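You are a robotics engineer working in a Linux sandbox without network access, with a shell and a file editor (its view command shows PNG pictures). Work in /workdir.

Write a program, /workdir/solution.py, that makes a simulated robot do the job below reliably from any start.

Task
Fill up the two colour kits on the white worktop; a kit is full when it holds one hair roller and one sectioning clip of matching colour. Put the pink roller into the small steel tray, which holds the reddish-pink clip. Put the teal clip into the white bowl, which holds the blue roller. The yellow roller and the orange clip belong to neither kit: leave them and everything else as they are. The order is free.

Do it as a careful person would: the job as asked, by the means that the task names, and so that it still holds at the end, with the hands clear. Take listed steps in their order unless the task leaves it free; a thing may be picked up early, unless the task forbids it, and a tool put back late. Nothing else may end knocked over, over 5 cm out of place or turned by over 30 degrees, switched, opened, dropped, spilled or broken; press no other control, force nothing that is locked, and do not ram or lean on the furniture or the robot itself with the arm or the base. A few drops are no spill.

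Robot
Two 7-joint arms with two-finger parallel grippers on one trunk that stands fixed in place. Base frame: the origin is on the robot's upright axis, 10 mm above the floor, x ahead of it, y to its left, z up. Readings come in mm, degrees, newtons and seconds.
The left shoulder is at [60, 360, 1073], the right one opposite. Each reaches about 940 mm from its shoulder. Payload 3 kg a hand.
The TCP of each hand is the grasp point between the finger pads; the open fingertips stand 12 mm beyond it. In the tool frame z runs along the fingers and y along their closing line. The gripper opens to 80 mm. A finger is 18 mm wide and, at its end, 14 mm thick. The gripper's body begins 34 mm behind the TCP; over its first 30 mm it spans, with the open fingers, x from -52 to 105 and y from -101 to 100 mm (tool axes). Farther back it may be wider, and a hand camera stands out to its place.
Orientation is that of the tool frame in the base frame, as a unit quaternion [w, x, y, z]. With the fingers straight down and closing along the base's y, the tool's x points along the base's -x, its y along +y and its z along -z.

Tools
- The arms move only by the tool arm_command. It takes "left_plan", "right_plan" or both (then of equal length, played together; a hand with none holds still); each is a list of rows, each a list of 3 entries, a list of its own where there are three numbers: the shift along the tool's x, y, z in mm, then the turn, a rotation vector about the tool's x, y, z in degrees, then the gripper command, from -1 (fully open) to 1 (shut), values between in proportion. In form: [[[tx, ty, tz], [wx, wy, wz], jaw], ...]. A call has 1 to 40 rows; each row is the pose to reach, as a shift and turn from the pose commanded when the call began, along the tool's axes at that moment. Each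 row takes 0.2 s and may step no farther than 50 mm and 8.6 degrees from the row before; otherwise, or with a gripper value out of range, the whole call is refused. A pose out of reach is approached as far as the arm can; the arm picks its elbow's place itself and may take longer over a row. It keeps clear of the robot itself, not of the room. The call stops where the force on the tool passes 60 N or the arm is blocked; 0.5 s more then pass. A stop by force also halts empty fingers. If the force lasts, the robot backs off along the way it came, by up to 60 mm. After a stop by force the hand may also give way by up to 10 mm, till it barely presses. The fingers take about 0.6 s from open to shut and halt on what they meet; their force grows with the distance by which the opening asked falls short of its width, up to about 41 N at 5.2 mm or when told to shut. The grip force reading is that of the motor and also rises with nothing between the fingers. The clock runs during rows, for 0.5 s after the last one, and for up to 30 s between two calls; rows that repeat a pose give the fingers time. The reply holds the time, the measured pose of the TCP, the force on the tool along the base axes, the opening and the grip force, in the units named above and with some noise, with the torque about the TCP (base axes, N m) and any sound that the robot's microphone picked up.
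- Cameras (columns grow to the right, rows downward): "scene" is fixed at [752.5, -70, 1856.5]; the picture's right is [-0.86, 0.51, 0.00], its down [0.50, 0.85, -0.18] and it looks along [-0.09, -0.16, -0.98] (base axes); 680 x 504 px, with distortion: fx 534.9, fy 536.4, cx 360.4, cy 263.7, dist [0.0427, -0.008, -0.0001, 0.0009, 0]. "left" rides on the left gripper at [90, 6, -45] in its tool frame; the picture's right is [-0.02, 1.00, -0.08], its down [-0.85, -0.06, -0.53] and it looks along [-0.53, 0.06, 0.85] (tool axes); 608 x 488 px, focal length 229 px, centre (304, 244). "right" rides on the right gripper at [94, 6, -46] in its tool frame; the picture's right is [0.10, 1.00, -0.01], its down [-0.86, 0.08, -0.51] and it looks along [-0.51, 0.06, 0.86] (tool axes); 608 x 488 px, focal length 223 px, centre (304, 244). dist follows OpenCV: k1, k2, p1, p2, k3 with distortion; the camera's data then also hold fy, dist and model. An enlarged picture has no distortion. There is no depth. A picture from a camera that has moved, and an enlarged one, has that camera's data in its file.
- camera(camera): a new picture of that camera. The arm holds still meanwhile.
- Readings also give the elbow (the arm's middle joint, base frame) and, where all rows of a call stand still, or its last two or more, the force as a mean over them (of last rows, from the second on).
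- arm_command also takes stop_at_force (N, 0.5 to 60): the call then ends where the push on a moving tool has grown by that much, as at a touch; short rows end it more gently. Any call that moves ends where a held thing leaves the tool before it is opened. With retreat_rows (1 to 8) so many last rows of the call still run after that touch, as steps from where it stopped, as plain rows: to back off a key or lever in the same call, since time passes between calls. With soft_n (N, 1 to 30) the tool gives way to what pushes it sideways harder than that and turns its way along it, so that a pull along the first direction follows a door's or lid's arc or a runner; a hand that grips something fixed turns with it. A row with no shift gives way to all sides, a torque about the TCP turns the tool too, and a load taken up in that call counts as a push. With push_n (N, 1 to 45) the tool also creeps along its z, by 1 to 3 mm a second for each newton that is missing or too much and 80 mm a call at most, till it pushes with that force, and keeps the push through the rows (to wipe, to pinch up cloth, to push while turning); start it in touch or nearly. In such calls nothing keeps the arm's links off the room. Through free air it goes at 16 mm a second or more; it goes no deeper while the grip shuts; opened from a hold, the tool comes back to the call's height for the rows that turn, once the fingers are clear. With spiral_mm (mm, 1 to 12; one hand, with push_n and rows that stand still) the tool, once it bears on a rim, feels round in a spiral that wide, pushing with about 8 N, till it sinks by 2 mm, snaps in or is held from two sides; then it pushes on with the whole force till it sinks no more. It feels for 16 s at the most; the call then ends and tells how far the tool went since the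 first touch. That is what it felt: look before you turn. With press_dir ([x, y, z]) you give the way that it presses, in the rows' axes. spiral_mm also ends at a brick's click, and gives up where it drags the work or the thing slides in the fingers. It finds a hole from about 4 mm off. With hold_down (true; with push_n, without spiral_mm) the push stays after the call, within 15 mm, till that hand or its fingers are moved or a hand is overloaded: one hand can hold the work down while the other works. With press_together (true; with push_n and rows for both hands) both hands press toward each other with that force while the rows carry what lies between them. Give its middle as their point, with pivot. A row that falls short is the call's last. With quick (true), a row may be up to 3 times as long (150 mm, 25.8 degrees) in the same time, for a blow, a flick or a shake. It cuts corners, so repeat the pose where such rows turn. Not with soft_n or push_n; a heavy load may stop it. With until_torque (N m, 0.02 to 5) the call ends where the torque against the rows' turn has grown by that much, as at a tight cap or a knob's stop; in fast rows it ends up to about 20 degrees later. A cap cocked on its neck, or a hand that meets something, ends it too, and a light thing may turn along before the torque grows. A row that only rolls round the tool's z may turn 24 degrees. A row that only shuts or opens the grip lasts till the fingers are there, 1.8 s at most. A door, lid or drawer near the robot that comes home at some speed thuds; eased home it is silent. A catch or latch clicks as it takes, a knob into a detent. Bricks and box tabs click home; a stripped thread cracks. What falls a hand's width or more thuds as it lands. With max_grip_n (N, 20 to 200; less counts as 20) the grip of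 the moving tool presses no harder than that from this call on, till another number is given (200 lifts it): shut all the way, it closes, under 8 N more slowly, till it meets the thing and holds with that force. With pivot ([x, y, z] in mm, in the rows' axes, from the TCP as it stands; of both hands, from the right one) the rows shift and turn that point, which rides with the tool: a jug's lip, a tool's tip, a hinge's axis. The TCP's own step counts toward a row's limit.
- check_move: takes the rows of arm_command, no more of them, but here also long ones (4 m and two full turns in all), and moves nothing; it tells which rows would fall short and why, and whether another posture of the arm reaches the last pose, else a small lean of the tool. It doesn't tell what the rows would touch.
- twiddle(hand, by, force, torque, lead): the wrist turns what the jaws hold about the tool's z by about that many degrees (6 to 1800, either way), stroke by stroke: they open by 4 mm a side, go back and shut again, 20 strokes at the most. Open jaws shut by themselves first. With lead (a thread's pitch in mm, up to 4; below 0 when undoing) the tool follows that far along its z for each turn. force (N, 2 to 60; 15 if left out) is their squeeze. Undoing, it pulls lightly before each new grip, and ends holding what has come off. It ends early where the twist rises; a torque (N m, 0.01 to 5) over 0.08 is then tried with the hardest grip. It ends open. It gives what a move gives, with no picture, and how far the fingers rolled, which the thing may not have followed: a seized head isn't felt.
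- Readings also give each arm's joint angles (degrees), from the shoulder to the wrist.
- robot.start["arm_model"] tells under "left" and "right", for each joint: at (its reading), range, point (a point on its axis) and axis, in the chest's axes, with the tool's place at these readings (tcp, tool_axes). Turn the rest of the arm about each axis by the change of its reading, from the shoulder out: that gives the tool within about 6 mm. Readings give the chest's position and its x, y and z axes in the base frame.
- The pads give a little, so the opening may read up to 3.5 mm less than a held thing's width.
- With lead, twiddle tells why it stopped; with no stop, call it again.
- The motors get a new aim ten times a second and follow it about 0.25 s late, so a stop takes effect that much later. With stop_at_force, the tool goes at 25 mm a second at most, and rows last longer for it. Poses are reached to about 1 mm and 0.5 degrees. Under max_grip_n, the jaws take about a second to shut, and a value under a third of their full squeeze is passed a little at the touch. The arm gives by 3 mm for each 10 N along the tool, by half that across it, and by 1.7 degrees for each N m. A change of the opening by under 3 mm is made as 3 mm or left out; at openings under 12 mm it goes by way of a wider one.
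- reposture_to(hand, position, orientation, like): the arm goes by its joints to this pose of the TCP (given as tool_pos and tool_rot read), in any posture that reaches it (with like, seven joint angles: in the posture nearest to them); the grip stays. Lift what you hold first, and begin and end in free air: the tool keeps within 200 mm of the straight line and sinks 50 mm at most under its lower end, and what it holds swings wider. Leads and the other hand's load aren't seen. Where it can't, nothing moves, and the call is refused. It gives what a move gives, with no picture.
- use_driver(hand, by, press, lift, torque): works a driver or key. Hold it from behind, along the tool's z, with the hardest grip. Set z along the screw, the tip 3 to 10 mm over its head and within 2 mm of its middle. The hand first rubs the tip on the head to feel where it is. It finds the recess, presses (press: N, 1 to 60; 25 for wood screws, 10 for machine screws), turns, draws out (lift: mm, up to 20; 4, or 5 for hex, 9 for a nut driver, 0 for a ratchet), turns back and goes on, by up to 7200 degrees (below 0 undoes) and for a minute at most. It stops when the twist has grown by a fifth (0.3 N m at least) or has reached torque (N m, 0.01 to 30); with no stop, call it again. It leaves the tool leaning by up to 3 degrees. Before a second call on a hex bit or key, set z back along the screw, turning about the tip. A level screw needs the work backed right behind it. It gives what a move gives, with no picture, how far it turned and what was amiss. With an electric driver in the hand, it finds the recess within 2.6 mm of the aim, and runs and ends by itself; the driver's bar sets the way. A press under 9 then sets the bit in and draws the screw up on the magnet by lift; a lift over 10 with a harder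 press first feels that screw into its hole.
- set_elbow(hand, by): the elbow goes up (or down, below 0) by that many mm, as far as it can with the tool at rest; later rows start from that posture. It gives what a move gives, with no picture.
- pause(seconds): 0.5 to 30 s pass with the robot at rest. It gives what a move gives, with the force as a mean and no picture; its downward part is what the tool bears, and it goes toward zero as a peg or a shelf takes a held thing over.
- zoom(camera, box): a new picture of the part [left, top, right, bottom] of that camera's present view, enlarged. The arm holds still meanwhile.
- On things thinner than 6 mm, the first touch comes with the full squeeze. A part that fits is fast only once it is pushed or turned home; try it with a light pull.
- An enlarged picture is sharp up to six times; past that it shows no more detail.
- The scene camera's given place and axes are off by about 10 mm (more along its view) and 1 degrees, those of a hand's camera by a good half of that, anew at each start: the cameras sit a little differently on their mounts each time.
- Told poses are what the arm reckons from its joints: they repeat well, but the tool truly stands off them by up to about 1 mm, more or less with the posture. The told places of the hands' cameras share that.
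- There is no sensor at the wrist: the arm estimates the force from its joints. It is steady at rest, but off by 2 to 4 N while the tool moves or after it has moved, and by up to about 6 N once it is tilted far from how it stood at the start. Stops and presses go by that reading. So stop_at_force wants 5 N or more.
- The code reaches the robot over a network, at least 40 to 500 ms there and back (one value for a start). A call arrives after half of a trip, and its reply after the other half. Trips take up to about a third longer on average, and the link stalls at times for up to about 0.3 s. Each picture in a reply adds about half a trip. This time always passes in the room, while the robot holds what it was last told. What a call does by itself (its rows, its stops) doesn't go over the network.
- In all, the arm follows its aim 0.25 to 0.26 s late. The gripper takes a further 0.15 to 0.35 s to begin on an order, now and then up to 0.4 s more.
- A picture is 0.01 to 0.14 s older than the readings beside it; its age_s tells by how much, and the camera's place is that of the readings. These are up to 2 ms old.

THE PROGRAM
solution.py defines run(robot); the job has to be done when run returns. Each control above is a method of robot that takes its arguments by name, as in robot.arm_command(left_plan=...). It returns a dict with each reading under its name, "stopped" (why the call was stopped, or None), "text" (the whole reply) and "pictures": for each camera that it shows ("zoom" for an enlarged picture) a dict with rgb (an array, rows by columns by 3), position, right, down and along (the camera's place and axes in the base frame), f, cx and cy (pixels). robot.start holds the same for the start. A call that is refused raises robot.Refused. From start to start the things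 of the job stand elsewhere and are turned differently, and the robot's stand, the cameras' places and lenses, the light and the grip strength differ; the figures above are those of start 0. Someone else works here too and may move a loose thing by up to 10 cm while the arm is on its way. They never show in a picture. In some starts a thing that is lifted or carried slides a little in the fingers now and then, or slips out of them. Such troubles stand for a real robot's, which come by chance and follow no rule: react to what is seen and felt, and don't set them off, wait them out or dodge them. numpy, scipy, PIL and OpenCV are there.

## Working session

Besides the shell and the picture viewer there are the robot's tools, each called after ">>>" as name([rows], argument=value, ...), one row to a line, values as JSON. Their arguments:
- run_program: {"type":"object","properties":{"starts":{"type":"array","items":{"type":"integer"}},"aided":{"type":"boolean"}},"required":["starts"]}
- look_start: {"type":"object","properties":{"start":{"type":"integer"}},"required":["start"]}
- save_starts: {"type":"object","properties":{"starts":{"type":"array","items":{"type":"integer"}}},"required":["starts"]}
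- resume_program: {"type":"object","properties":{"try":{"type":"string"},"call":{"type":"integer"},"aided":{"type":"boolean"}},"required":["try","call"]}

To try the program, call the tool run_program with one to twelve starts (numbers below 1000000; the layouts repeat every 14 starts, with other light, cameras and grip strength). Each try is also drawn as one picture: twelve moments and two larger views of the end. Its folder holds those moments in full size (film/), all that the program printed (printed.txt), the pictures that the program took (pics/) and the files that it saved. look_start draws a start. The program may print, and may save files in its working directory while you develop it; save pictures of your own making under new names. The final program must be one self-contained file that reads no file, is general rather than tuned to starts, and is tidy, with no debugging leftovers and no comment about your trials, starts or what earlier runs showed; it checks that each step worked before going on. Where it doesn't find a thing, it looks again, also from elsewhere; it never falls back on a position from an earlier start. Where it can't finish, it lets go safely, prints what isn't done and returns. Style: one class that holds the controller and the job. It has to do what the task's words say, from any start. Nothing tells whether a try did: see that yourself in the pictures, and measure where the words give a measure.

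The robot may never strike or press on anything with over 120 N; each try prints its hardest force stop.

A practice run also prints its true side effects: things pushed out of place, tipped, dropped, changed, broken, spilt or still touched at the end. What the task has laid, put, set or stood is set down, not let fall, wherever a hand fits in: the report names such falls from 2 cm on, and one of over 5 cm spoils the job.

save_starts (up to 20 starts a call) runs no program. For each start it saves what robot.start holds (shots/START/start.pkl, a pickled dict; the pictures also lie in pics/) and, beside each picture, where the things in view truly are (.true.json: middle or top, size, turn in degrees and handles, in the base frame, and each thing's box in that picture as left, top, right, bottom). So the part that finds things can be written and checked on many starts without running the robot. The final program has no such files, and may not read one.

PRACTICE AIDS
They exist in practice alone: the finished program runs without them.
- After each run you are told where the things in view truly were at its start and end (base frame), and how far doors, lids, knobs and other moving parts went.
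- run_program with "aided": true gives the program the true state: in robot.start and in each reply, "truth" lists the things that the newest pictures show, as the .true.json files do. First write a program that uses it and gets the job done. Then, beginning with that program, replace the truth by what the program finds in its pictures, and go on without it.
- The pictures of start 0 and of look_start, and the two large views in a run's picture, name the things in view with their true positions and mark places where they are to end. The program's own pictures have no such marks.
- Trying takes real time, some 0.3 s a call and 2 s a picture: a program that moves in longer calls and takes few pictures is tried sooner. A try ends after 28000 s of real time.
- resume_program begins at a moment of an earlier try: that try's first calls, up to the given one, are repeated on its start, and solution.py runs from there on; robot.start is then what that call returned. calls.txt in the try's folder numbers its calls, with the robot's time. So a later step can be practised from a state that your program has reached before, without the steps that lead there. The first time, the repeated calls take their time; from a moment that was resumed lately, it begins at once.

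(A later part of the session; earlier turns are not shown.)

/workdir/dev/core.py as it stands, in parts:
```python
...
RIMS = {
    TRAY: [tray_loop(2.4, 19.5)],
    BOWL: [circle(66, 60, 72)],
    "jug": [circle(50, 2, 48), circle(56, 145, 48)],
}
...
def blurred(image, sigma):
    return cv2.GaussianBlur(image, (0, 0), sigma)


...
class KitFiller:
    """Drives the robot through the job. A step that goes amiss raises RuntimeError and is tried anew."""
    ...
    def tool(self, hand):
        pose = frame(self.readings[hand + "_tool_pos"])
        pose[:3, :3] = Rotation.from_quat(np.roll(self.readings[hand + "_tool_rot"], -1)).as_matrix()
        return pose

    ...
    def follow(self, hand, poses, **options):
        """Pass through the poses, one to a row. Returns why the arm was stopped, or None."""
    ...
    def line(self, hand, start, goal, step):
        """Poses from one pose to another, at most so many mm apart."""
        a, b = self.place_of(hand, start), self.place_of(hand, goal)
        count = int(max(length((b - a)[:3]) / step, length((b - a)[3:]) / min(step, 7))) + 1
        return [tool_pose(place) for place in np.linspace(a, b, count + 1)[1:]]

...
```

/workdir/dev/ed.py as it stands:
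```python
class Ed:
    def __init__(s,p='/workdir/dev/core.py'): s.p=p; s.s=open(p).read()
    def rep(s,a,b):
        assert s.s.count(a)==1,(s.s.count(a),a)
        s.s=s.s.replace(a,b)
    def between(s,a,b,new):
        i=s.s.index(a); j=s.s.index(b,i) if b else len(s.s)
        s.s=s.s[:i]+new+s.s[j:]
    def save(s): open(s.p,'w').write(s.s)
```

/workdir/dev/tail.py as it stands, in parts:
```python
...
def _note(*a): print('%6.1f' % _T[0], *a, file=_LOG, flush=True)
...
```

```bash
cd /workdir && sed -n 830,1300p dev/core.py
```

```text
    """The best press for drawing the thing along a way: lengthwise, and at or ahead of its middle."""
    (tools, spots), heading = presses, unit(way[-1, :2, 3])

    def judge(batch):
        poses = way[::2, None] @ tools[batch]
        costs = np.where(fingertips_clear(relief, poses), crowding(relief, poses) + strain(*arm, poses), np.inf)
        return costs.max(axis=0), tools[batch]

    crosswise = 1 - (heading @ pose[:2, 0]) ** 2
    on_corner = np.abs(tools[:, 2, :2]).min(axis=1) > 0.05
    lever = (1.3 * length(spots) - spots @ heading) / 8
    return cheapest(strain(*arm, tools) + len(way) / 5 + 2 * crosswise + 2 * on_corner + lever, judge, SHUT)


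def settled(name, pose, table):
    """The pose set exactly on the worktop, if the thing seems to lie or stand on it."""
    axis = pose[:3, 0]
    if name == ROLLER:
        aim = np.sign(axis[2]) * UP if abs(axis[2]) > 0.7 else unit(axis * (1, 1, 0))
    else:
        axis = pose[:3, 2]
        aim = np.sign(axis[2]) * UP
    level = nudged(pose, turn=np.degrees(np.cross(axis, aim)))
    gap = carried(level, SKINS[name])[:, 2].min() - table
    flat = axis @ aim > 0.98 and abs(level[2, 0] - pose[2, 0]) < 0.06
    return raised(level, -gap) if flat and gap < 4 else pose


def pinched(grip):
    """The grip as it is once the closing fingers have pushed the thing straight and to their middle."""
    held = np.linalg.inv(grip)
    axis = held[:3, 0]
    aim = unit(axis * ((0, 1, 0) if abs(axis[1]) > 0.9 else (1, 0, 1)))
    turn = unit(np.cross(axis, aim)) * np.degrees(np.arccos(min(axis @ aim, 1)))
    pinch = held[:3, 3] - (held[:3, 3] @ axis) * axis
    return np.linalg.inv(frame(pinch * (1, 0, 1), turn) @ frame(-pinch) @ held)


def lies_in(name, vessel, things):
    """Whether the thing is seen with its middle well within the vessel's rim and its foot below it."""
    if not {name, vessel} <= things.keys():
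        return False
    local = np.linalg.inv(things[vessel]) @ things[name]
    foot = carried(local, SKINS[name])[:, 2].min()
    if vessel == TRAY:
        return abs(local[0, 3]) < 42 and abs(local[1, 3]) < 31 and foot < 17
    return length(local[:2, 3]) < 45 and foot < 50


# ---------------------------------------------------------------- the robot and the job

class KitFiller:
    """Drives the robot through the job. A step that goes amiss raises RuntimeError and is tried anew."""

    def __init__(self, robot):
        self.robot = robot
        self.readings = robot.start
        self.lenses = robot.start["pictures"]
        chest = np.array(robot.start["chest position"])
        self.arms = {hand: (chest + robot.start["arm_model"][hand]["point"][0], side)
                     for hand, side in SIDES.items()}
        self.brackets = {hand: np.linalg.inv(self.tool(hand)) @ camera_pose(self.lenses[hand]) for hand in SIDES}
        self.mounts = {camera: np.eye(4) for camera in self.lenses}
        self.tints = dict.fromkeys(self.lenses, 0)
        self.openings = dict.fromkeys(SIDES, OPEN)
        self.table = None
        self.things = {}
        self.relief = None
        self.load = None
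        self.doubted = {}

    # Moving

    def tool(self, hand):
        pose = frame(self.readings[hand + "_tool_pos"])
        pose[:3, :3] = Rotation.from_quat(np.roll(self.readings[hand + "_tool_rot"], -1)).as_matrix()
        return pose

    def width(self, hand):
        return self.readings[hand + "_gripper_width"]

    def place_of(self, hand, pose):
        """A tool pose as position, lean and yaw, with the yaw taken the way that the wrist can roll."""
        shoulder, side = self.arms[hand]
        lean = unit(np.cross(-UP, pose[:3, 2])) * np.degrees(np.arccos(min(-pose[2, 2], 1)))
        yaw = turn_of(frame(turn=-lean) @ pose @ DOWN)[2]
        middle = np.angle((pose[:2, 3] - shoulder[:2]) @ (1, 1j), deg=True) - 45 * side
        return np.r_[pose[:3, 3], lean[:2], middle + (yaw - middle + 180) % 360 - 180]

    def follow(self, hand, poses, **options):
        """Pass through the poses, one to a row. Returns why the arm was stopped, or None."""
        jaw = 1 - 2 * self.openings[hand] / OPEN
        for first in range(0, len(poses), 40):
            steps = np.linalg.inv(self.tool(hand)) @ np.array(poses[first:first + 40])
            rows = [[step[:3, 3].tolist(), turn_of(step).tolist(), jaw] for step in steps]
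            self.readings = self.robot.arm_command(**{hand + "_plan": rows}, max_grip_n=20, **options)
            if self.readings["stopped"]:
                return self.readings["stopped"]
        return None

    def line(self, hand, start, goal, step):
        """Poses from one pose to another, at most so many mm apart."""
        a, b = self.place_of(hand, start), self.place_of(hand, goal)
        count = int(max(length((b - a)[:3]) / step, length((b - a)[3:]) / min(step, 7))) + 1
        return [tool_pose(place) for place in np.linspace(a, b, count + 1)[1:]]

    def go(self, hand, stations, step, **options):
        """Move by way of these poses and make sure of arriving."""
        stations = [self.tool(hand), *stations]
        poses = [pose for a, b in zip(stations, stations[1:]) for pose in self.line(hand, a, b, step)]
        stopped = self.follow(hand, poses + poses[-1:], **options)
        miss = np.linalg.inv(stations[-1]) @ self.tool(hand)
        if stopped or length(miss[:3, 3]) > 12 or length(turn_of(miss)) > 4:
            raise RuntimeError(f"the {hand} hand did not arrive: {stopped or 'it fell short'}")

    def travel(self, hand, goal):
        """Go to a pose, rising over whatever stands between."""
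        start, stations = self.tool(hand), []
        if self.relief:
            way = np.array([start, *self.line(hand, start, goal, 8)])
            low = [finger_points(round(self.width(hand)))]
            if self.load and self.load.hand == hand:
                low.append(carried(np.linalg.inv(self.load.grip), SKINS[self.load.name][::3]))
            room = headroom(self.relief.grid, self.relief.wide, way, np.vstack([BODY_POINTS, *low]))
            if room.min() < 15:
                cruise = (way[:, 2, 3] - room).max() + 20
                stations = [raised(pose, over(cruise, pose[2, 3])) for pose in (start, goal)]
        self.go(hand, [*stations, goal], 25 if self.load else 40)

    def lower(self, hand, goal):
        """Come down to a pose slowly, ready to stop at a touch."""
        near = nudged(goal, 8 * way_up(goal))
        poses = self.line(hand, self.tool(hand), near, 5) + self.line(hand, near, goal, 2)
        stopped = self.follow(hand, poses + [goal], stop_at_force=8)
        if length(self.tool(hand)[:3, 3] - goal[:3, 3]) > 4:
            raise RuntimeError(f"the {hand} hand did not get down: {stopped or 'it fell short'}")

    def touch_down(self, hand, pose, depth):
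        """Come down to a pose, then creep on till the hand touches, by that depth at most."""
        poses = self.line(hand, self.tool(hand), pose, 4) + self.line(hand, pose, raised(pose, -depth), 1)
        self.follow(hand, poses, stop_at_force=6)

    def rise(self, hand, height):
        """Lift the hand, gently at first. Returns why it was stopped, or None."""
        start = self.tool(hand)
        clear = nudged(start, 15 * way_up(start))
        poses = self.line(hand, start, clear, 5) + self.line(hand, clear, raised(clear, height - 15), 12)
        return self.follow(hand, poses + poses[-1:])

    def set_fingers(self, hand, opening):
        self.openings[hand] = opening
        self.follow(hand, [self.tool(hand)] * 4)

    def rest(self, hand):
        """Take the hand out of the way, and bring the arm back to its usual posture."""
        pose = mirrored(hand, REST)
        if length(self.tool(hand)[:3, 3] - pose[:3, 3]) > 20:
            self.travel(hand, pose)
        self.openings[hand] = OPEN
        if abs(self.readings[hand + "_joint angles"][0] - REST_JOINTS[0]) > 25:
            with suppress(self.robot.Refused):
                self.readings = self.robot.reposture_to(hand=hand, position=self.readings[hand + "_tool_pos"],
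                                                        orientation=self.readings[hand + "_tool_rot"], like=REST_JOINTS)

    # Seeing

    def robot_solids(self, camera):
        """Convex point clouds that cover the parts of the robot that this camera may see."""
        solids = []
        for hand, arm in self.arms.items():
            tool = self.tool(hand)
            fingers = [np.vstack(part) for part in finger_parts(self.width(hand))]
            solids += [carried(tool, solid) for solid in fingers + BODY_SOLIDS[:1 if camera == hand else None]]
            if camera != hand:
                joints = [tool[:3, 3] - 200 * tool[:3, 2], posture(*arm, tool)[0],
                          self.readings[hand + "_elbow"], arm[0]]
                solids += [np.vstack([JOINT_BALL + a, JOINT_BALL + b]) for a, b in zip(joints, joints[1:])]
        return solids

    def shoot(self, camera, point=None, radius=None):
        """A whole picture, or one enlarged around a point, and the robot's parts as they then stood."""
        if point is None:
            picture = self.robot.camera(camera=camera)["pictures"][camera]
            return [(make_view(camera, picture), self.robot_solids(camera))]
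        lens = self.lenses[camera]
        pose = self.tool(camera) @ self.brackets[camera] if camera in SIDES else camera_pose(lens)
        local = carried(np.linalg.inv(pose @ self.mounts[camera]), np.array([point]))[0]
        size = np.array(lens["rgb"].shape[1::-1])
        middle = local[:2] / max(local[2], 1) * lens["f"] + (lens["cx"], lens["cy"])
        half = size / size[1] * radius * lens["f"] * length(local) / max(local[2], 1) ** 2
        half = np.clip(half, size / 12, size / 2)
        if np.any(np.abs(middle - size / 2) > size / 2 + half / 2):
            return []
        middle = np.clip(middle, half, size - half)
        box = np.rint(np.r_[middle - half, middle + half]).astype(int).tolist()
        picture = self.robot.zoom(camera=camera, box=box)["pictures"]["zoom"]
        return [(make_view(camera, picture), self.robot_solids(camera))]

    def developed(self, shots):
        """Views corrected for their camera's mount and tint, without the robot in them."""
        return [masked(view._replace(pose=view.pose @ self.mounts[view.camera],
                                     hsv=view.hsv - np.float32([self.tints[view.camera], 0, 0])), solids)
                for view, solids in shots]

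    def match_tints(self, views):
        """Set each camera's hues by the blue roller, so that teal can be told from its blue."""
        blue = KITS[CLIP][1]
        for camera in self.tints if blue in self.things else ():
            own = [view for view in views if view.camera == camera]
            self.tints[camera] += hue_error(KINDS[blue], own, self.things[blue])

    def look(self, hand, point, radius):
        """This hand's whole view, and close views of a point from the other two cameras."""
        others = [shot for camera in self.lenses if camera != hand for shot in self.shoot(camera, point, radius)]
        return self.developed(self.shoot(hand) + others)

    def survey(self):
        """Look the worktop over from many sides, and from others again till the job's things are found."""
        found = {}
        for shift in ((0, 0, 0), (-50, -110, 30), (-70, 50, 60)):
            shots = []
            for hand in SIDES:
                self.rest(hand)
            for y in (-260, 0, 260):
                shots += self.shoot("scene", np.array([WORK_MIDDLE[0], y, self.table or USUAL_WORKTOP]), 220)
            for hand in SIDES:
                shots += self.shoot(hand)
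                for place in LOOKOUTS:
                    self.travel(hand, mirrored(hand, np.add(place, (*shift, 0, 0, 0))))
                    shots += self.shoot(hand)
                self.rest(hand)
            if self.table is None:
                self.mounts, self.table = calibrate(self.developed(shots), USUAL_WORKTOP) or (self.mounts, None)
            if self.table is not None:
                views = self.developed(shots)
                found.update(find_all(views, self.table))
                self.things, self.relief = found, relief_of(found, self.table)
                self.match_tints(views)
                if all({name, *kit} <= found.keys() for name, kit in KITS.items()):
                    return

    def locate(self, name, views):
        """Measure a thing anew from nearby. It must be seen where it was, unless two surveys agree on that."""
        old = self.things[name]
        if name in RIMS:
            match = fit_rims(RIMS[name], views, old)
        else:
            views = unobstructed(views, self.things, [*WALLS, KITS[name][1]])
            match = fit(KINDS[name], views, old, np.diag([3, 3, 0, 0, 0, 4])[:, [0, 1, 5]])
        if match.score > 0.22 and length(match.pose[:3, 3] - old[:3, 3]) < 9:
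            return match.pose
        if length(self.doubted.get(name, np.inf) - old[:3, 3]) < 5:
            return old
        self.doubted[name] = old[:3, 3]
        raise RuntimeError(f"the {name} is not seen where it was")

    def check_load(self, views):
        """Make sure that the thing is still held, see how it sits in the fingers, and tell how far it slid."""
        name, hand, grip, width = self.load
        if self.width(hand) < 0.3 * width:
            raise RuntimeError(f"the {name} is not in the fingers")
        tool, held, best = self.tool(hand), np.linalg.inv(grip), Match(None, 0, 0)
        freedom = np.kron(np.eye(2), tool[:3, :3]) * (4, 0.3, 4, 1, 8, 2)
        for slide, swing in product((0, 16, -16, 32, -32), (0, 25, -25)):
            if best.score < 0.4:
                start = tool @ frame(turn=(0, swing, 0)) @ held @ frame((slide, 0, 0))
                best = max(best, fit(KINDS[name], views, start, freedom), key=lambda match: match.score)
        if best.score > 0.3:
            self.load = self.load._replace(grip=np.linalg.inv(best.pose) @ tool)
        core = KINDS[name].shape.core
        return length(carried(self.load.grip @ held, core) - core).max()

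    def clings(self, before):
        """Whether the thing has come along on an opened finger, so that the hand still sees it as before."""
        name, hand, grip, width = self.load
        now, = self.developed(self.shoot(hand))
        pads = [self.tool(hand) @ frame((0, side * (self.width(hand) - width) / 2, 0)) for side in (-1, 1)]
        return any(likeness(KINDS[name], now, before, pad @ np.linalg.inv(grip)) > 0.65 for pad in pads)

    # The job

    def plan(self, name):
        """The hand, grasp and width with which the thing can both be taken and be set down, or None."""
        beds, options = beds_for(name, self.things, self.relief), []
        for hand, (grip, width, cost) in product(SIDES, grips_on(name)):
            grasp = choose_grasp(self.arms[hand], self.relief, name, self.things[name], grip, width)
            options.append((cost + grasp.cost, hand, grasp, grip, width))
        least, best = np.inf, None
        for cost, hand, grasp, grip, width in sorted(options, key=lambda option: option[0]):
            if cost < least:
                cost += choose_release(self.arms[hand], self.relief, name, beds, grip, width).cost
            if cost < least:
                least, best = cost, (hand, grasp, width)
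        return best

    def approach(self, name, hand, choice):
        """Bring the fingers down to the thing, making sure on the way that it is still there."""
        goal, seen = choice.pose, self.things[name]
        room = headroom(self.relief.grid, self.relief.wide, goal, finger_points(OPEN))
        self.travel(hand, nudged(goal, max(55, 10 - room) * way_up(goal)))
        self.things[name] = self.locate(name, self.look(hand, seen[:3, 3], 90))
        goal = self.things[name] @ np.linalg.inv(seen) @ goal
        self.set_fingers(hand, choice.opening)
        self.go(hand, [nudged(goal, 35 * way_up(goal))], 6)
        self.locate(name, self.developed(self.shoot(hand)))
        self.lower(hand, goal)

    def slide_out(self, name):
        """Draw a hemmed-in thing into the open, with the shut fingertips resting on it."""
        pose = self.things[name]
        presses = presses_on(name, pose, self.relief)
        options = [(choose_drag(self.arms[hand], self.relief, pose, presses, way), hand, way[-1])
                   for hand, way in product(SIDES, slideways(name, self.things, self.relief))]
        options = [option for option in options if option[0] is not NO_CHOICE]
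        if not options:
            raise RuntimeError(f"there is no clear way to the {name}")
        choice, hand, move = min(options, key=lambda option: option[0].cost)
        self.approach(name, hand, choice)
        tool = self.tool(hand)
        self.follow(hand, [tool] * 5 + self.line(hand, tool, move @ tool, 5), push_n=6, press_dir=(-tool[2, :3]).tolist())
        self.rise(hand, 60)

    def take(self, name, hand, grasp, width):
        self.approach(name, hand, grasp)
        self.set_fingers(hand, SHUT)
        if not -6 < self.width(hand) - width < 8:
            raise RuntimeError(f"the fingers did not close on the {name}")
        tool = self.tool(hand)
        self.load = Load(name, hand, pinched(np.linalg.inv(self.things[name]) @ tool), self.width(hand))
        pose = tool @ np.linalg.inv(self.load.grip)
        move = way_out(self.relief, name, pose, tool, round(self.load.width))
        self.things[name] = raised(move @ pose, -move[2, 3])
        if move[:2, 3].any():
            self.go(hand, [raised(tool, move[2, 3]), move @ tool], 4)
        if self.rise(hand, 40):
            raise RuntimeError(f"the {name} did not come up")
        self.check_load(self.look(hand, self.tool(hand)[:3, 3], 90))

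    def put(self, name, hand):
        """Carry the held thing to its vessel and set it down there, allowing for any slide in the fingers."""
        vessel, beds = KITS[name][0], beds_for(name, self.things, self.relief)

        def hover(height):
            choice = choose_release(self.arms[hand], self.relief, name, beds, self.load.grip, self.width(hand))
            if choice is NO_CHOICE:
                raise RuntimeError(f"there is no clear way to set the {name} down")
            self.travel(hand, raised(choice.pose, height))
            return choice, self.look(hand, self.things[vessel][:3, 3] + 50 * UP, 110)

        release, views = hover(50)
        self.check_load(views)
        self.locate(vessel, views)
        for _ in range(3):
            release, views = hover(25)
            if self.check_load(views) < 4:
                break
        self.lower(hand, release.pose)
        self.let_go(hand, release.opening)

    def let_go(self, hand, opening):
        """Open the fingers and lift them off. A thing that clings is pressed down, or pinched, till it is free."""
        down = self.tool(hand)
        self.set_fingers(hand, opening)
        for attempt in range(5):
            before, = self.developed(self.shoot(hand))
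            self.rise(hand, 22)
            if not self.clings(before):
                break
            self.touch_down(hand, down, 14)
            if attempt % 2:
                self.set_fingers(hand, SHUT)
                self.set_fingers(hand, opening)
        self.load = None
        self.rise(hand, 45)

    def put_back(self):
        """Set the held thing down where it was taken, or where the hand is if it cannot get there."""
        name, hand, grip, width = self.load
        home = self.things[name] @ grip
        with suppress(RuntimeError):
            self.travel(hand, raised(home, 25))
        tool = self.tool(hand)
        self.touch_down(hand, raised(tool, home[2, 3] + 6 - tool[2, 3]), 6)
        self.let_go(hand, loose(width))

    def free_hands(self):
        """After a setback: set down what is still held, and lift the hands away from the things."""
        if self.load:
            self.set_fingers(self.load.hand, SHUT)
            if self.width(self.load.hand) > 0.3 * self.load.width:
                self.put_back()
            self.load = None
        for hand in SIDES:
            if self.table is not None and self.tool(hand)[2, 3] < self.table + 90:
                if self.openings[hand] == SHUT:
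                    self.set_fingers(hand, loose(self.width(hand)))
                self.rise(hand, 70)

    def fill(self, name):
        missing = {name, KITS[name][0]} - self.things.keys()
        if missing:
            raise RuntimeError("not found: " + ", ".join(sorted(missing)))
        self.relief = relief_of({other: pose for other, pose in self.things.items() if other != name}, self.table)
        plan = self.plan(name)
        if plan is None:
            self.slide_out(name)
        else:
            self.take(name, *plan)
            self.put(name, plan[0])

    def run(self):
        """Look, fill a kit that is not seen to be full, and look again, till both are."""
        tries = dict.fromkeys(KITS, 0)
        for _ in range(16):
            try:
                self.free_hands()
                self.survey()
                waiting = [name for name, (vessel, _) in KITS.items()
                           if tries[name] < 6 and not lies_in(name, vessel, self.things)]
                if not waiting:
                    break
                name = min(waiting, key=tries.get)
                tries[name] += 1
                self.fill(name)
            except (RuntimeError, self.robot.Refused) as setback:
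                print(f"Looking again: {setback}.")
        for name, (vessel, mate) in KITS.items():
            for thing in (name, mate):
                if not lies_in(thing, vessel, self.things):
                    print(f"Not done: the {thing} is not seen in the {vessel}.")


def run(robot):
    KitFiller(robot).run()
```

```bash
cd /workdir && cat dev/tail.py; echo ------; cat dev/x_resume.py; echo ------; cat dev/x_cling.py; echo -----; cat dev/stats.py; echo ----; cat dev/brief.py; ls runs; awk 'length>120' dev/core.py
```

```text
# ======== development only
import pickle, time, traceback, functools
_LOG = open('notes.txt', 'w'); _CALLS = []; _T = [0]
np.set_printoptions(precision=1, suppress=True, linewidth=200)
def _note(*a): print('%6.1f' % _T[0], *a, file=_LOG, flush=True)
def _ps(P):
    if P is None: return 'None'
    return '%s yaw %.1f pitch %.1f zup %.2f' % (P[:3, 3], np.degrees(np.arctan2(P[1, 0], P[0, 0])), np.degrees(np.arcsin(np.clip(P[2, 0], -1, 1))), P[2, 2])
def _truth(name, P):
    tr = next((c[2].get('truth') for c in _CALLS[::-1] if c[2].get('truth')), None)
    key = 'sectioning clip' if 'clip' in name else 'hair roller' if 'roller' in name else 'pin tray' if 'tray' in name else 'tint bowl' if 'bowl' in name else '???'
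    c = [t for t in tr or [] if key in t['name']]
    if not c or P is None: return ''
    t = min(c, key=lambda t: length(P[:3, 3] - t['centre'])); p = np.array(t['centre']); a = np.radians(t['yaw'])
    if 'clip' in name: p = p + 5.8 * np.array([np.sin(a), -np.cos(a), 0])
    return '| err %s true yaw %s tilt %s' % (P[:3, 3] - p, t['yaw'], t['tilt'])
class _Proxy:
    def __init__(s, r): s._r = r; s.start = r.start; s.Refused = r.Refused
    def __getattr__(s, n):
        def f(**k):
            r = getattr(s._r, n)(**k); _CALLS.append((n, k, r)); _T[0] = r.get('time', _T[0])
            if n == 'arm_command':
                h = 'left' if 'left_plan' in k else 'right'
                extra = [l for l in r['text'].split('\n') if not l.startswith(('left_', 'right_', 'chest', 'time', 'left joints', 'right joints'))]
                _note('  #%d' % len(_CALLS), h, len(k[h + '_plan']), 'rows ->', _K[0].place_of(h, _toolof(r, h)), 'w', r[h + '_gripper_width'], 'g', r[h + '_grip_force'], 'F', r[h + '_ft_force'], 'q', np.round(r[h + '_joint angles']).astype(int), r['stopped'] or '', extra or '')
            if n == 'reposture_to': _note('  #%d' % len(_CALLS), n, k['hand'], r[k['hand'] + '_tool_pos'], r[k['hand'] + '_joint angles'], r['stopped'])
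            return r
        return f
def _toolof(r, h):
    P = frame(r[h + '_tool_pos']); P[:3, :3] = Rotation.from_quat(np.roll(r[h + '_tool_rot'], -1)).as_matrix(); return P
_K = [None]; _depth = [0]
def _wrap(name, show):
    f = globals()[name]
    def g(*a, **k):
        t = time.process_time(); _depth[0] += 1
        try: r = f(*a, **k)
        finally: _depth[0] -= 1
        if not _depth[0]: _note(name, show(a, r), '(%.1fs)' % (time.process_time() - t))
        return r
    globals()[name] = g
def _kn(a): return next((n for n, k in KINDS.items() if k.shape is a[0].shape and abs(k.hue - a[0].hue) < 40), '?')
def _rn(a): return next(n for n, k in RIMS.items() if k is a[0])
_sm = lambda nm: lambda a, r: '%s %s score %.2f w %.1f %s' % (nm(a), _ps(r.pose), r.score, r.weight, _truth(nm(a), r.pose))
for _n in ('fit', 'find'): _wrap(_n, _sm(_kn))
for _n in ('fit_rims', 'find_rims'): _wrap(_n, _sm(_rn))
_wrap('likeness', lambda a, r: '%.2f' % r)
_wrap('calibrate', lambda a, r: r and r[1])
def _wm(name):
    f = getattr(KitFiller, name)
    def g(s, *a, **k):
        _note('>', name, *[x for x in a if isinstance(x, str)], *[s.place_of(a[0], x) for x in a if isinstance(x, np.ndarray) and x.shape == (4, 4)]); t = time.process_time()
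        if name in ('clings', 'check_load', 'locate'): _E.append((name, len(_CALLS), s.load and tuple(s.load), dict(s.things), [x for x in a if isinstance(x, str)], len(a[-1]) if a else 0))
        try: r = f(s, *a, **k)
        except RuntimeError as e: _note('! ', name, e); raise
        if name in ('clings', 'check_load'): _note(name, r)
        if name == 'survey': _S.append((dict(s.things), s.table, s.mounts, dict(s.tints))); _note('tints', *['%.1f' % v for v in s.tints.values()])
        if name == 'plan' and r: _note('plan', r[0], 'cost %.1f' % r[1].cost, s.place_of(r[0], r[1].pose), r[1].opening, '(%.1fs)' % (time.process_time() - t))
        return r
    setattr(KitFiller, name, g)
_S = []; _E = []
for _n in ('plan', 'put', 'survey', 'put_back', 'slide_out', 'lower', 'clings', 'check_load', 'locate'): _wm(_n)
def run(robot):
    k = _K[0] = KitFiller(_Proxy(robot))
    try: k.run()
    finally: pickle.dump((robot.start, _CALLS, _S, _E), open('log.pkl', 'wb'))
------


_run = run
def run(robot):
    st = pickle.load(open('/workdir/runs/%s/log.pkl' % FROM, 'rb'))[0]
    robot.start = {**st, **{a: b for a, b in robot.start.items() if a != 'pictures'}}
    _run(robot)
------


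def run(robot):
    import pickle
    np.set_printoptions(precision=1, suppress=True)
    st, calls, S = pickle.load(open('/workdir/runs/007_start3/log.pkl', 'rb'))[:3]
    now = robot.start
    class P:
        start = st
        def __getattr__(s, n): return getattr(robot, n)
    k = KitFiller(P()); k.readings = now; h = 'left'; k.openings[h] = 22
    out = open('notes.txt', 'w'); T = k.tool(h); rng = np.random.default_rng(0)
    def state():
        R = robot.camera(camera=h)['truth']
        j = next(t for t in R if t['name'] == 'teal clip jaw')
        c = min((t for t in R if t['name'] == 'sectioning clip'), key=lambda t: length(np.subtract(t['centre'], j['centre'])))
        b = next((t['centre'] for t in R if t['name'] == 'medium hair roller'), None)
        return (np.array(c['centre']) + j['centre']) / 2, c['yaw'], c['tilt'], b
    def stuck(): return state()[0][2] > 957
    def rows(R, **o): k.readings = robot.arm_command(left_plan=[[list(map(float, r[:3])), list(map(float, r[3:6])), 1 - r[6] / 40] for r in R], **o)
    M = {
        'press': lambda: k.follow(h, [raised(T, -z) for z in range(1, 16)], stop_at_force=6),
        'pressside': lambda: k.follow(h, [raised(T, -4)] * 2 + [raised(T, -5.5) @ frame((0, y, 0)) for y in (0, 2, 4, 2, 0, -2, -4, -2, 0)]),
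        'pressyaw': lambda: k.follow(h, [raised(T, -4)] * 2 + [raised(T, -5.5) @ frame(turn=(0, 0, a)) for a in (0, 7, 14, 7, 0, -7, -14, -7, 0)]),
        'along': lambda: k.follow(h, [raised(T, -3) @ frame((x, 0, 0)) for x in (0, 4, 8, 12, 15, 8, 0, -4, -8, -12, -15, -8, 0)]),
        'hard': lambda: rows([[0, 0, 0, 0, 0, 0, o] for o in (0, 0, 0, 22, 22, 22)], max_grip_n=200),
        'soft': lambda: (k.set_fingers(h, 0), k.set_fingers(h, 22)),
        'flick': lambda: rows([[0, 0, 0, 0, 0, a, 26] for a in (20, 0, -20, 0, 20, 0, 0)], quick=True),
        'flutter': lambda: rows([[0, 0, 0, 0, 0, 0, o] for o in (40, 15, 40, 15, 22)], max_grip_n=200),
        'pitch': lambda: k.follow(h, [raised(T, -2) @ frame(turn=(0, a, 0)) for a in (0, 7, 14, 20, 14, 7, 0, -7, -14, -20, -14, -7, 0)]),
    }
    for m in SEQ:
        for i in range(5):
            if stuck(): break
            c, yaw = state()[:2]
            G = frame(c, (0, 0, yaw)) @ DOWN @ frame(-np.array([6.4, 0, 6.2]) + rng.normal(0, .6, 3) * (i > 0))
            k.follow(h, [G, G], stop_at_force=8); k.set_fingers(h, 0); k.follow(h, [T] * 4); k.set_fingers(h, 22)
        else:
            print('does not stick again', state(), file=out, flush=True); break
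        r = M[m](); low = k.tool(h)[2, 3] - T[2, 3]; k.follow(h, k.line(h, k.tool(h), T, 5) + [T])
        print('after', i, 'regrips', m, r, '%.1f' % low, 'STUCK' if stuck() else 'free', state(), file=out, flush=True)
-----
import sys,glob,re; sys.path.insert(0,'/workdir/dev')
from rp import *
def pose_of(t): return frame(t['centre'],(0,0,t['yaw']))
for d in sys.argv[1:]:
    L=Log(d)
    if not L.S: continue
    T=L.things[TRAY]
    if T[0,0]<0: T=T@frame(turn=(0,0,180))
    iT=np.linalg.inv(T); ty=np.degrees(np.arctan2(T[1,0],T[0,0]))
    pc=[];ro=[];bl=[]
    for n in range(1,len(L.calls)+1):
        for t in L.truth(n) or []:
            if t['name']=='pink clip jaw':
                c=min([u for u in L.truth(n) if u['name']=='sectioning clip'],key=lambda u:length(np.subtract(u['centre'],t['centre'])),default=None)
                if c and length(np.subtract(c['centre'],t['centre']))<20: pc.append(np.r_[carried(iT,np.array([c['centre']]))[0],(c['yaw']-ty)%360-180])
            if t['name']=='small hair roller': ro.append(np.r_[carried(iT,np.array([t['centre']]))[0],(t['yaw']-ty+90)%180-90])
            if t['name']=='medium hair roller': bl.append(np.r_[t['centre'],t['yaw']])
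    est=iT@L.things['pink clip']
    print(d[-12:],'pink',pc[0] if pc else '',pc[-1]-pc[0] if pc else '','est',est[:3,3],'roller',ro[-1],'blue',bl[-1]-bl[0] if bl else '')
----
import sys,re,glob
for d in sys.argv[1:]:
    o=[]
    for l in open(d+'/notes.txt'):
        m=re.match(r' *[\d.]+ (fit|fit_rims|find) (pink roller|teal clip|steel tray|white bowl).* score ([\d.]+) w ([\d.]+)( \| err \[(.*?)\])?',l)
        if m:
            e=[float(x) for x in m[6].split()] if m[6] else [0]
            if 'rims' in m[1]: e=e[:2]
            o.append('%s%s/%.0f'%(m[2].split()[1][0].upper() if m[1]=='find' else m[2].split()[1][0],m[3][2:] if m[3]<'1' else '99',sum(x*x for x in e)**.5))
        elif 'likeness' in l: o.append('L'+l.split()[2])
        elif ' ! ' in l: o.append('[!'+l.split('!')[1].strip()[:60]+']')
        elif 'stopped in row' in l: o.append('[stop '+l.split('hand): ')[1][:25]+']')
        elif re.match(r' *[\d.]+ plan',l): o.append('\n   plan '+l.split()[2][0]+l.split()[4])
        elif '> lower' in l: o.append('v')
        elif '> put_back' in l or '> slide_out' in l: o.append(l.split()[2])
    print(d[5:],' '.join(o))
006_start0
007_start1
007_start2
007_start3
007_start4
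007_start5
007_start6
007_start7
008_start10
008_start11
008_start12
008_start13
008_start8
008_start9
009_start3
010_start3
011_start17
011_start31
012_start1
012_start11
012_start3
012_start6
013_start10
013_start12
013_start13
013_start6
013_start7
014_start3
015_start3
016_start11
017_start14
017_start16
017_start18
017_start19
017_start22
017_start23
017_start24
017_start26
    layers = [np.dstack([blurred(np.minimum(mask / 0.12, 1), 1) * view.seen, view.seen]) for view, mask in zip(views, masks)]
        self.follow(hand, [tool] * 5 + self.line(hand, tool, move @ tool, 5), push_n=6, press_dir=(-tool[2, :3]).tolist())
```

```bash
cd /workdir && python3 - <<'E'
import sys; sys.path.insert(0,'dev')
from ed import Ed
e=Ed()
e.rep("""    layers = [np.dstack([blurred(np.minimum(mask / 0.12, 1), 1) * view.seen, view.seen]) for view, mask in zip(views, masks)]
""","""    layers = [np.dstack([blurred(np.minimum(mask / 0.12, 1), 1) * view.seen, view.seen])
              for view, mask in zip(views, masks)]
""")
e.rep("""        self.follow(hand, [tool] * 5 + self.line(hand, tool, move @ tool, 5), push_n=6, press_dir=(-tool[2, :3]).tolist())
""","""        stroke = [tool] * 5 + self.line(hand, tool, move @ tool, 5)
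        self.follow(hand, stroke, push_n=6, press_dir=(-tool[2, :3]).tolist())
""")
e.save()
E
cat > dev/x_fault.py <<'E'


_locate0 = KitFiller.locate; _failed = set()
def _locate1(s, name, views):
    if name in RIMS and name not in _failed:
        _failed.add(name); _note('! injected', name); raise RuntimeError('injected')
    return _locate0(s, name, views)
KitFiller.locate = _locate1
E
cat dev/core.py dev/tail.py dev/x_fault.py > solution.py; python3 -c "import ast;ast.parse(open('solution.py').read())"; awk 'length>120' dev/core.py
```

```text
(no output)
```

>>> run_program(starts=[15,21], aided=true)

```text
start 15: the program ran to its end; ended at 504 s after 300 calls; force stops 0; side effects: none; picture: runs/018_start15/film.png
truly, at the start (base frame, mm): small hair roller middle [666.0, -68.0, 934.0], turned 104.0 degrees; pin tray middle [845.0, -35.0, 912.0], turned -179.0 degrees; sectioning clip middle [652.0, 60.0, 909.0], turned -6.0 degrees; tint bowl middle [830.0, 115.0, 933.0], turned -179.0 degrees; tint bowl middle [733.0, 233.0, 933.0], turned -178.0 degrees; tint brush middle [672.0, 386.0, 905.0], turned -146.0 degrees; teal clip jaw middle [652.0, 49.0, 909.0], turned to -0.0 degrees (shut 0.0, open 32.0); sectioning clip middle [689.0, -175.0, 909.0], turned -178.0 degrees; orange clip jaw middle [688.0, -163.0, 909.0], turned to -0.0 degrees (shut 0.0, open 32.0); lid middle [900.0, 328.0, 1055.0], turned -125.0 degrees; kitchen scale tare button middle [698.0, 509.0, 922.0], slid to -0.0 (shut 0.0, open 2.0); medium hair roller middle [830.0, 116.0, 924.0], turned -179.0 degrees; developer bottle middle [900.0, 328.0, 981.0], turned -125.0 degrees
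truly, at the end (base frame, mm): small hair roller middle [851.0, -14.0, 922.0], turned -179.0 degrees; pin tray middle [845.0, -35.0, 912.0], turned -179.0 degrees; sectioning clip middle [834.0, 121.0, 948.0], turned -61.0 degrees; tint bowl middle [830.0, 115.0, 933.0], turned -179.0 degrees; tint brush middle [672.0, 386.0, 905.0], turned -146.0 degrees
truly, parts that move: teal clip jaw turns from 0 (shut) to 32 (open) degrees: -0 at the start, -0 to -0 on the way, -0 at the end; orange clip jaw turns from 0 (shut) to 32 (open) degrees: -0 at the start, -0 to -0 on the way, -0 at the end; kitchen scale tare button slides from 0 (shut) to 2 (open) mm: -0 at the start, -0 to -0 on the way, -0 at the end; pink clip jaw turns from 0 (shut) to 32 (open) degrees: -0 at the start, -0 to -0 on the way, -0 at the end
Looking again: the right hand did not arrive: stopped in row 6 (right hand): the held thing left the tool; the commanded pose is now the measured one.
Looking again: injected.
Looking again: injected.

start 21: the program ran to its end; ended at 444 s after 256 calls; force stops 0; side effects: none; picture: runs/018_start21/film.png
truly, at the start (base frame, mm): small hair roller middle [621.0, -12.0, 920.0], turned -168.0 degrees; pin tray middle [808.0, -85.0, 916.0], turned -158.0 degrees; sectioning clip middle [602.0, -106.0, 913.0], turned -78.0 degrees; tint bowl middle [827.0, 60.0, 937.0], turned 168.0 degrees; tint bowl middle [717.0, 206.0, 937.0], turned -176.0 degrees; sectioning clip middle [690.0, -204.0, 913.0], turned -176.0 degrees; orange clip jaw middle [688.0, -192.0, 913.0], turned to -0.0 degrees (shut 0.0, open 32.0); lid middle [853.0, 303.0, 1059.0], turned -112.0 degrees; teal clip jaw middle [591.0, -110.0, 913.0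], turned to -0.0 degrees (shut 0.0, open 32.0); tint brush middle [648.0, 332.0, 909.0], turned -155.0 degrees; developer bottle middle [853.0, 303.0, 985.0], turned -112.0 degrees; medium hair roller middle [827.0, 60.0, 928.0], turned 168.0 degrees; hair grip middle [812.0, -112.0, 911.0], turned -158.0 degrees
truly, at the end (base frame, mm): small hair roller middle [809.0, -64.0, 925.0], turned 21.0 degrees; pin tray middle [808.0, -85.0, 916.0], turned -158.0 degrees; sectioning clip middle [836.0, 63.0, 952.0], turned -90.0 degrees; tint bowl middle [827.0, 60.0, 937.0], turned 168.0 degrees; tint brush middle [648.0, 332.0, 909.0], turned -155.0 degrees
truly, parts that move: orange clip jaw turns from 0 (shut) to 32 (open) degrees: -0 at the start, -0 to -0 on the way, -0 at the end; teal clip jaw turns from 0 (shut) to 32 (open) degrees: -0 at the start, -0 to -0 on the way, -0 at the end; kitchen scale tare button slides from 0 (shut) to 2 (open) mm: -0 at the start, -0 to -0 on the way, -0 at the end; pink clip jaw turns from 0 (shut) to 32 (open) degrees: -0 at the start, -0 to -0 on the way, -0 at the end
Looking again: injected.
Looking again: injected.
```

```bash
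cd /workdir && python3 dev/brief.py runs/018_*; cat dev/n.sh; grep -n "held thing left" runs/018_start15/notes.txt | cut -c1-80
```

```text
018_start15 R87/0 C81/2 
   plan r0.4 r90/2 r66/2 v r99/1 [stop the held thing left the t] [!put the right hand did not arrive: stopped in row 6 (right h] R89/1 C80/2 
   plan l0.2 c97/1 c95/1 v c89/1 c92/3 [!injected white bowl] [!put injected] put_back L0.60 L0.04 R90/1 C79/2 
   plan r0.0 r83/2 r82/2 v r89/1 r93/1 [!injected steel tray] [!put injected] put_back L-0.08 L-0.02 R90/1 C79/2 
   plan l0.2 c97/1 c93/1 v c90/1 c93/1 b56/3 c96/1 v L0.23 L0.29 R90/1 C81/1 
   plan r0.0 r80/1 r95/1 v r92/1 r96/1 t52/1 r76/1 v L0.42 L-0.38 R60/1 C83/1
018_start21 R91/1 C83/2 
   plan r0.9 r79/2 r89/1 v r93/2 r82/1 [!injected steel tray] [!put injected] put_back L0.07 L-0.07 R93/1 C82/2 
   plan l0.2 c96/2 c97/2 v c88/2 c87/2 [!injected white bowl] [!put injected] put_back L0.60 L0.46 R93/1 C83/2 
   plan r0.8 r80/2 r91/1 v r96/1 r85/1 t42/1 r70/1 v L0.05 L-0.02 R66/1 C84/2 
   plan l0.2 c95/2 c94/1 v c88/2 c94/2 b65/2 c94/2 v L-0.30 L-0.04 R65/1 C81/1
#!/bin/bash
for d in "$@"; do echo "== $d"; grep -v -E "^ *[0-9.]+ +#[0-9]+ (left|right) .*\] *$|find_rims|find (orange|yellow|bottle)|> (survey|check_load|clings|locate|plan)" runs/$d/notes.txt | sed -E 's/ zup [-0-9.]+//; s/ \([0-9.]+s\)//; s/  +/ /g' | cut -c1-190; done
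47:  83.9   #44 right 18 rows -> [720.  -47.4 996.  -18.7 -13.7  67.3] w 9.4 g 0
48:  83.9 !  put the right hand did not arrive: stopped in row 6 (right hand): t
```

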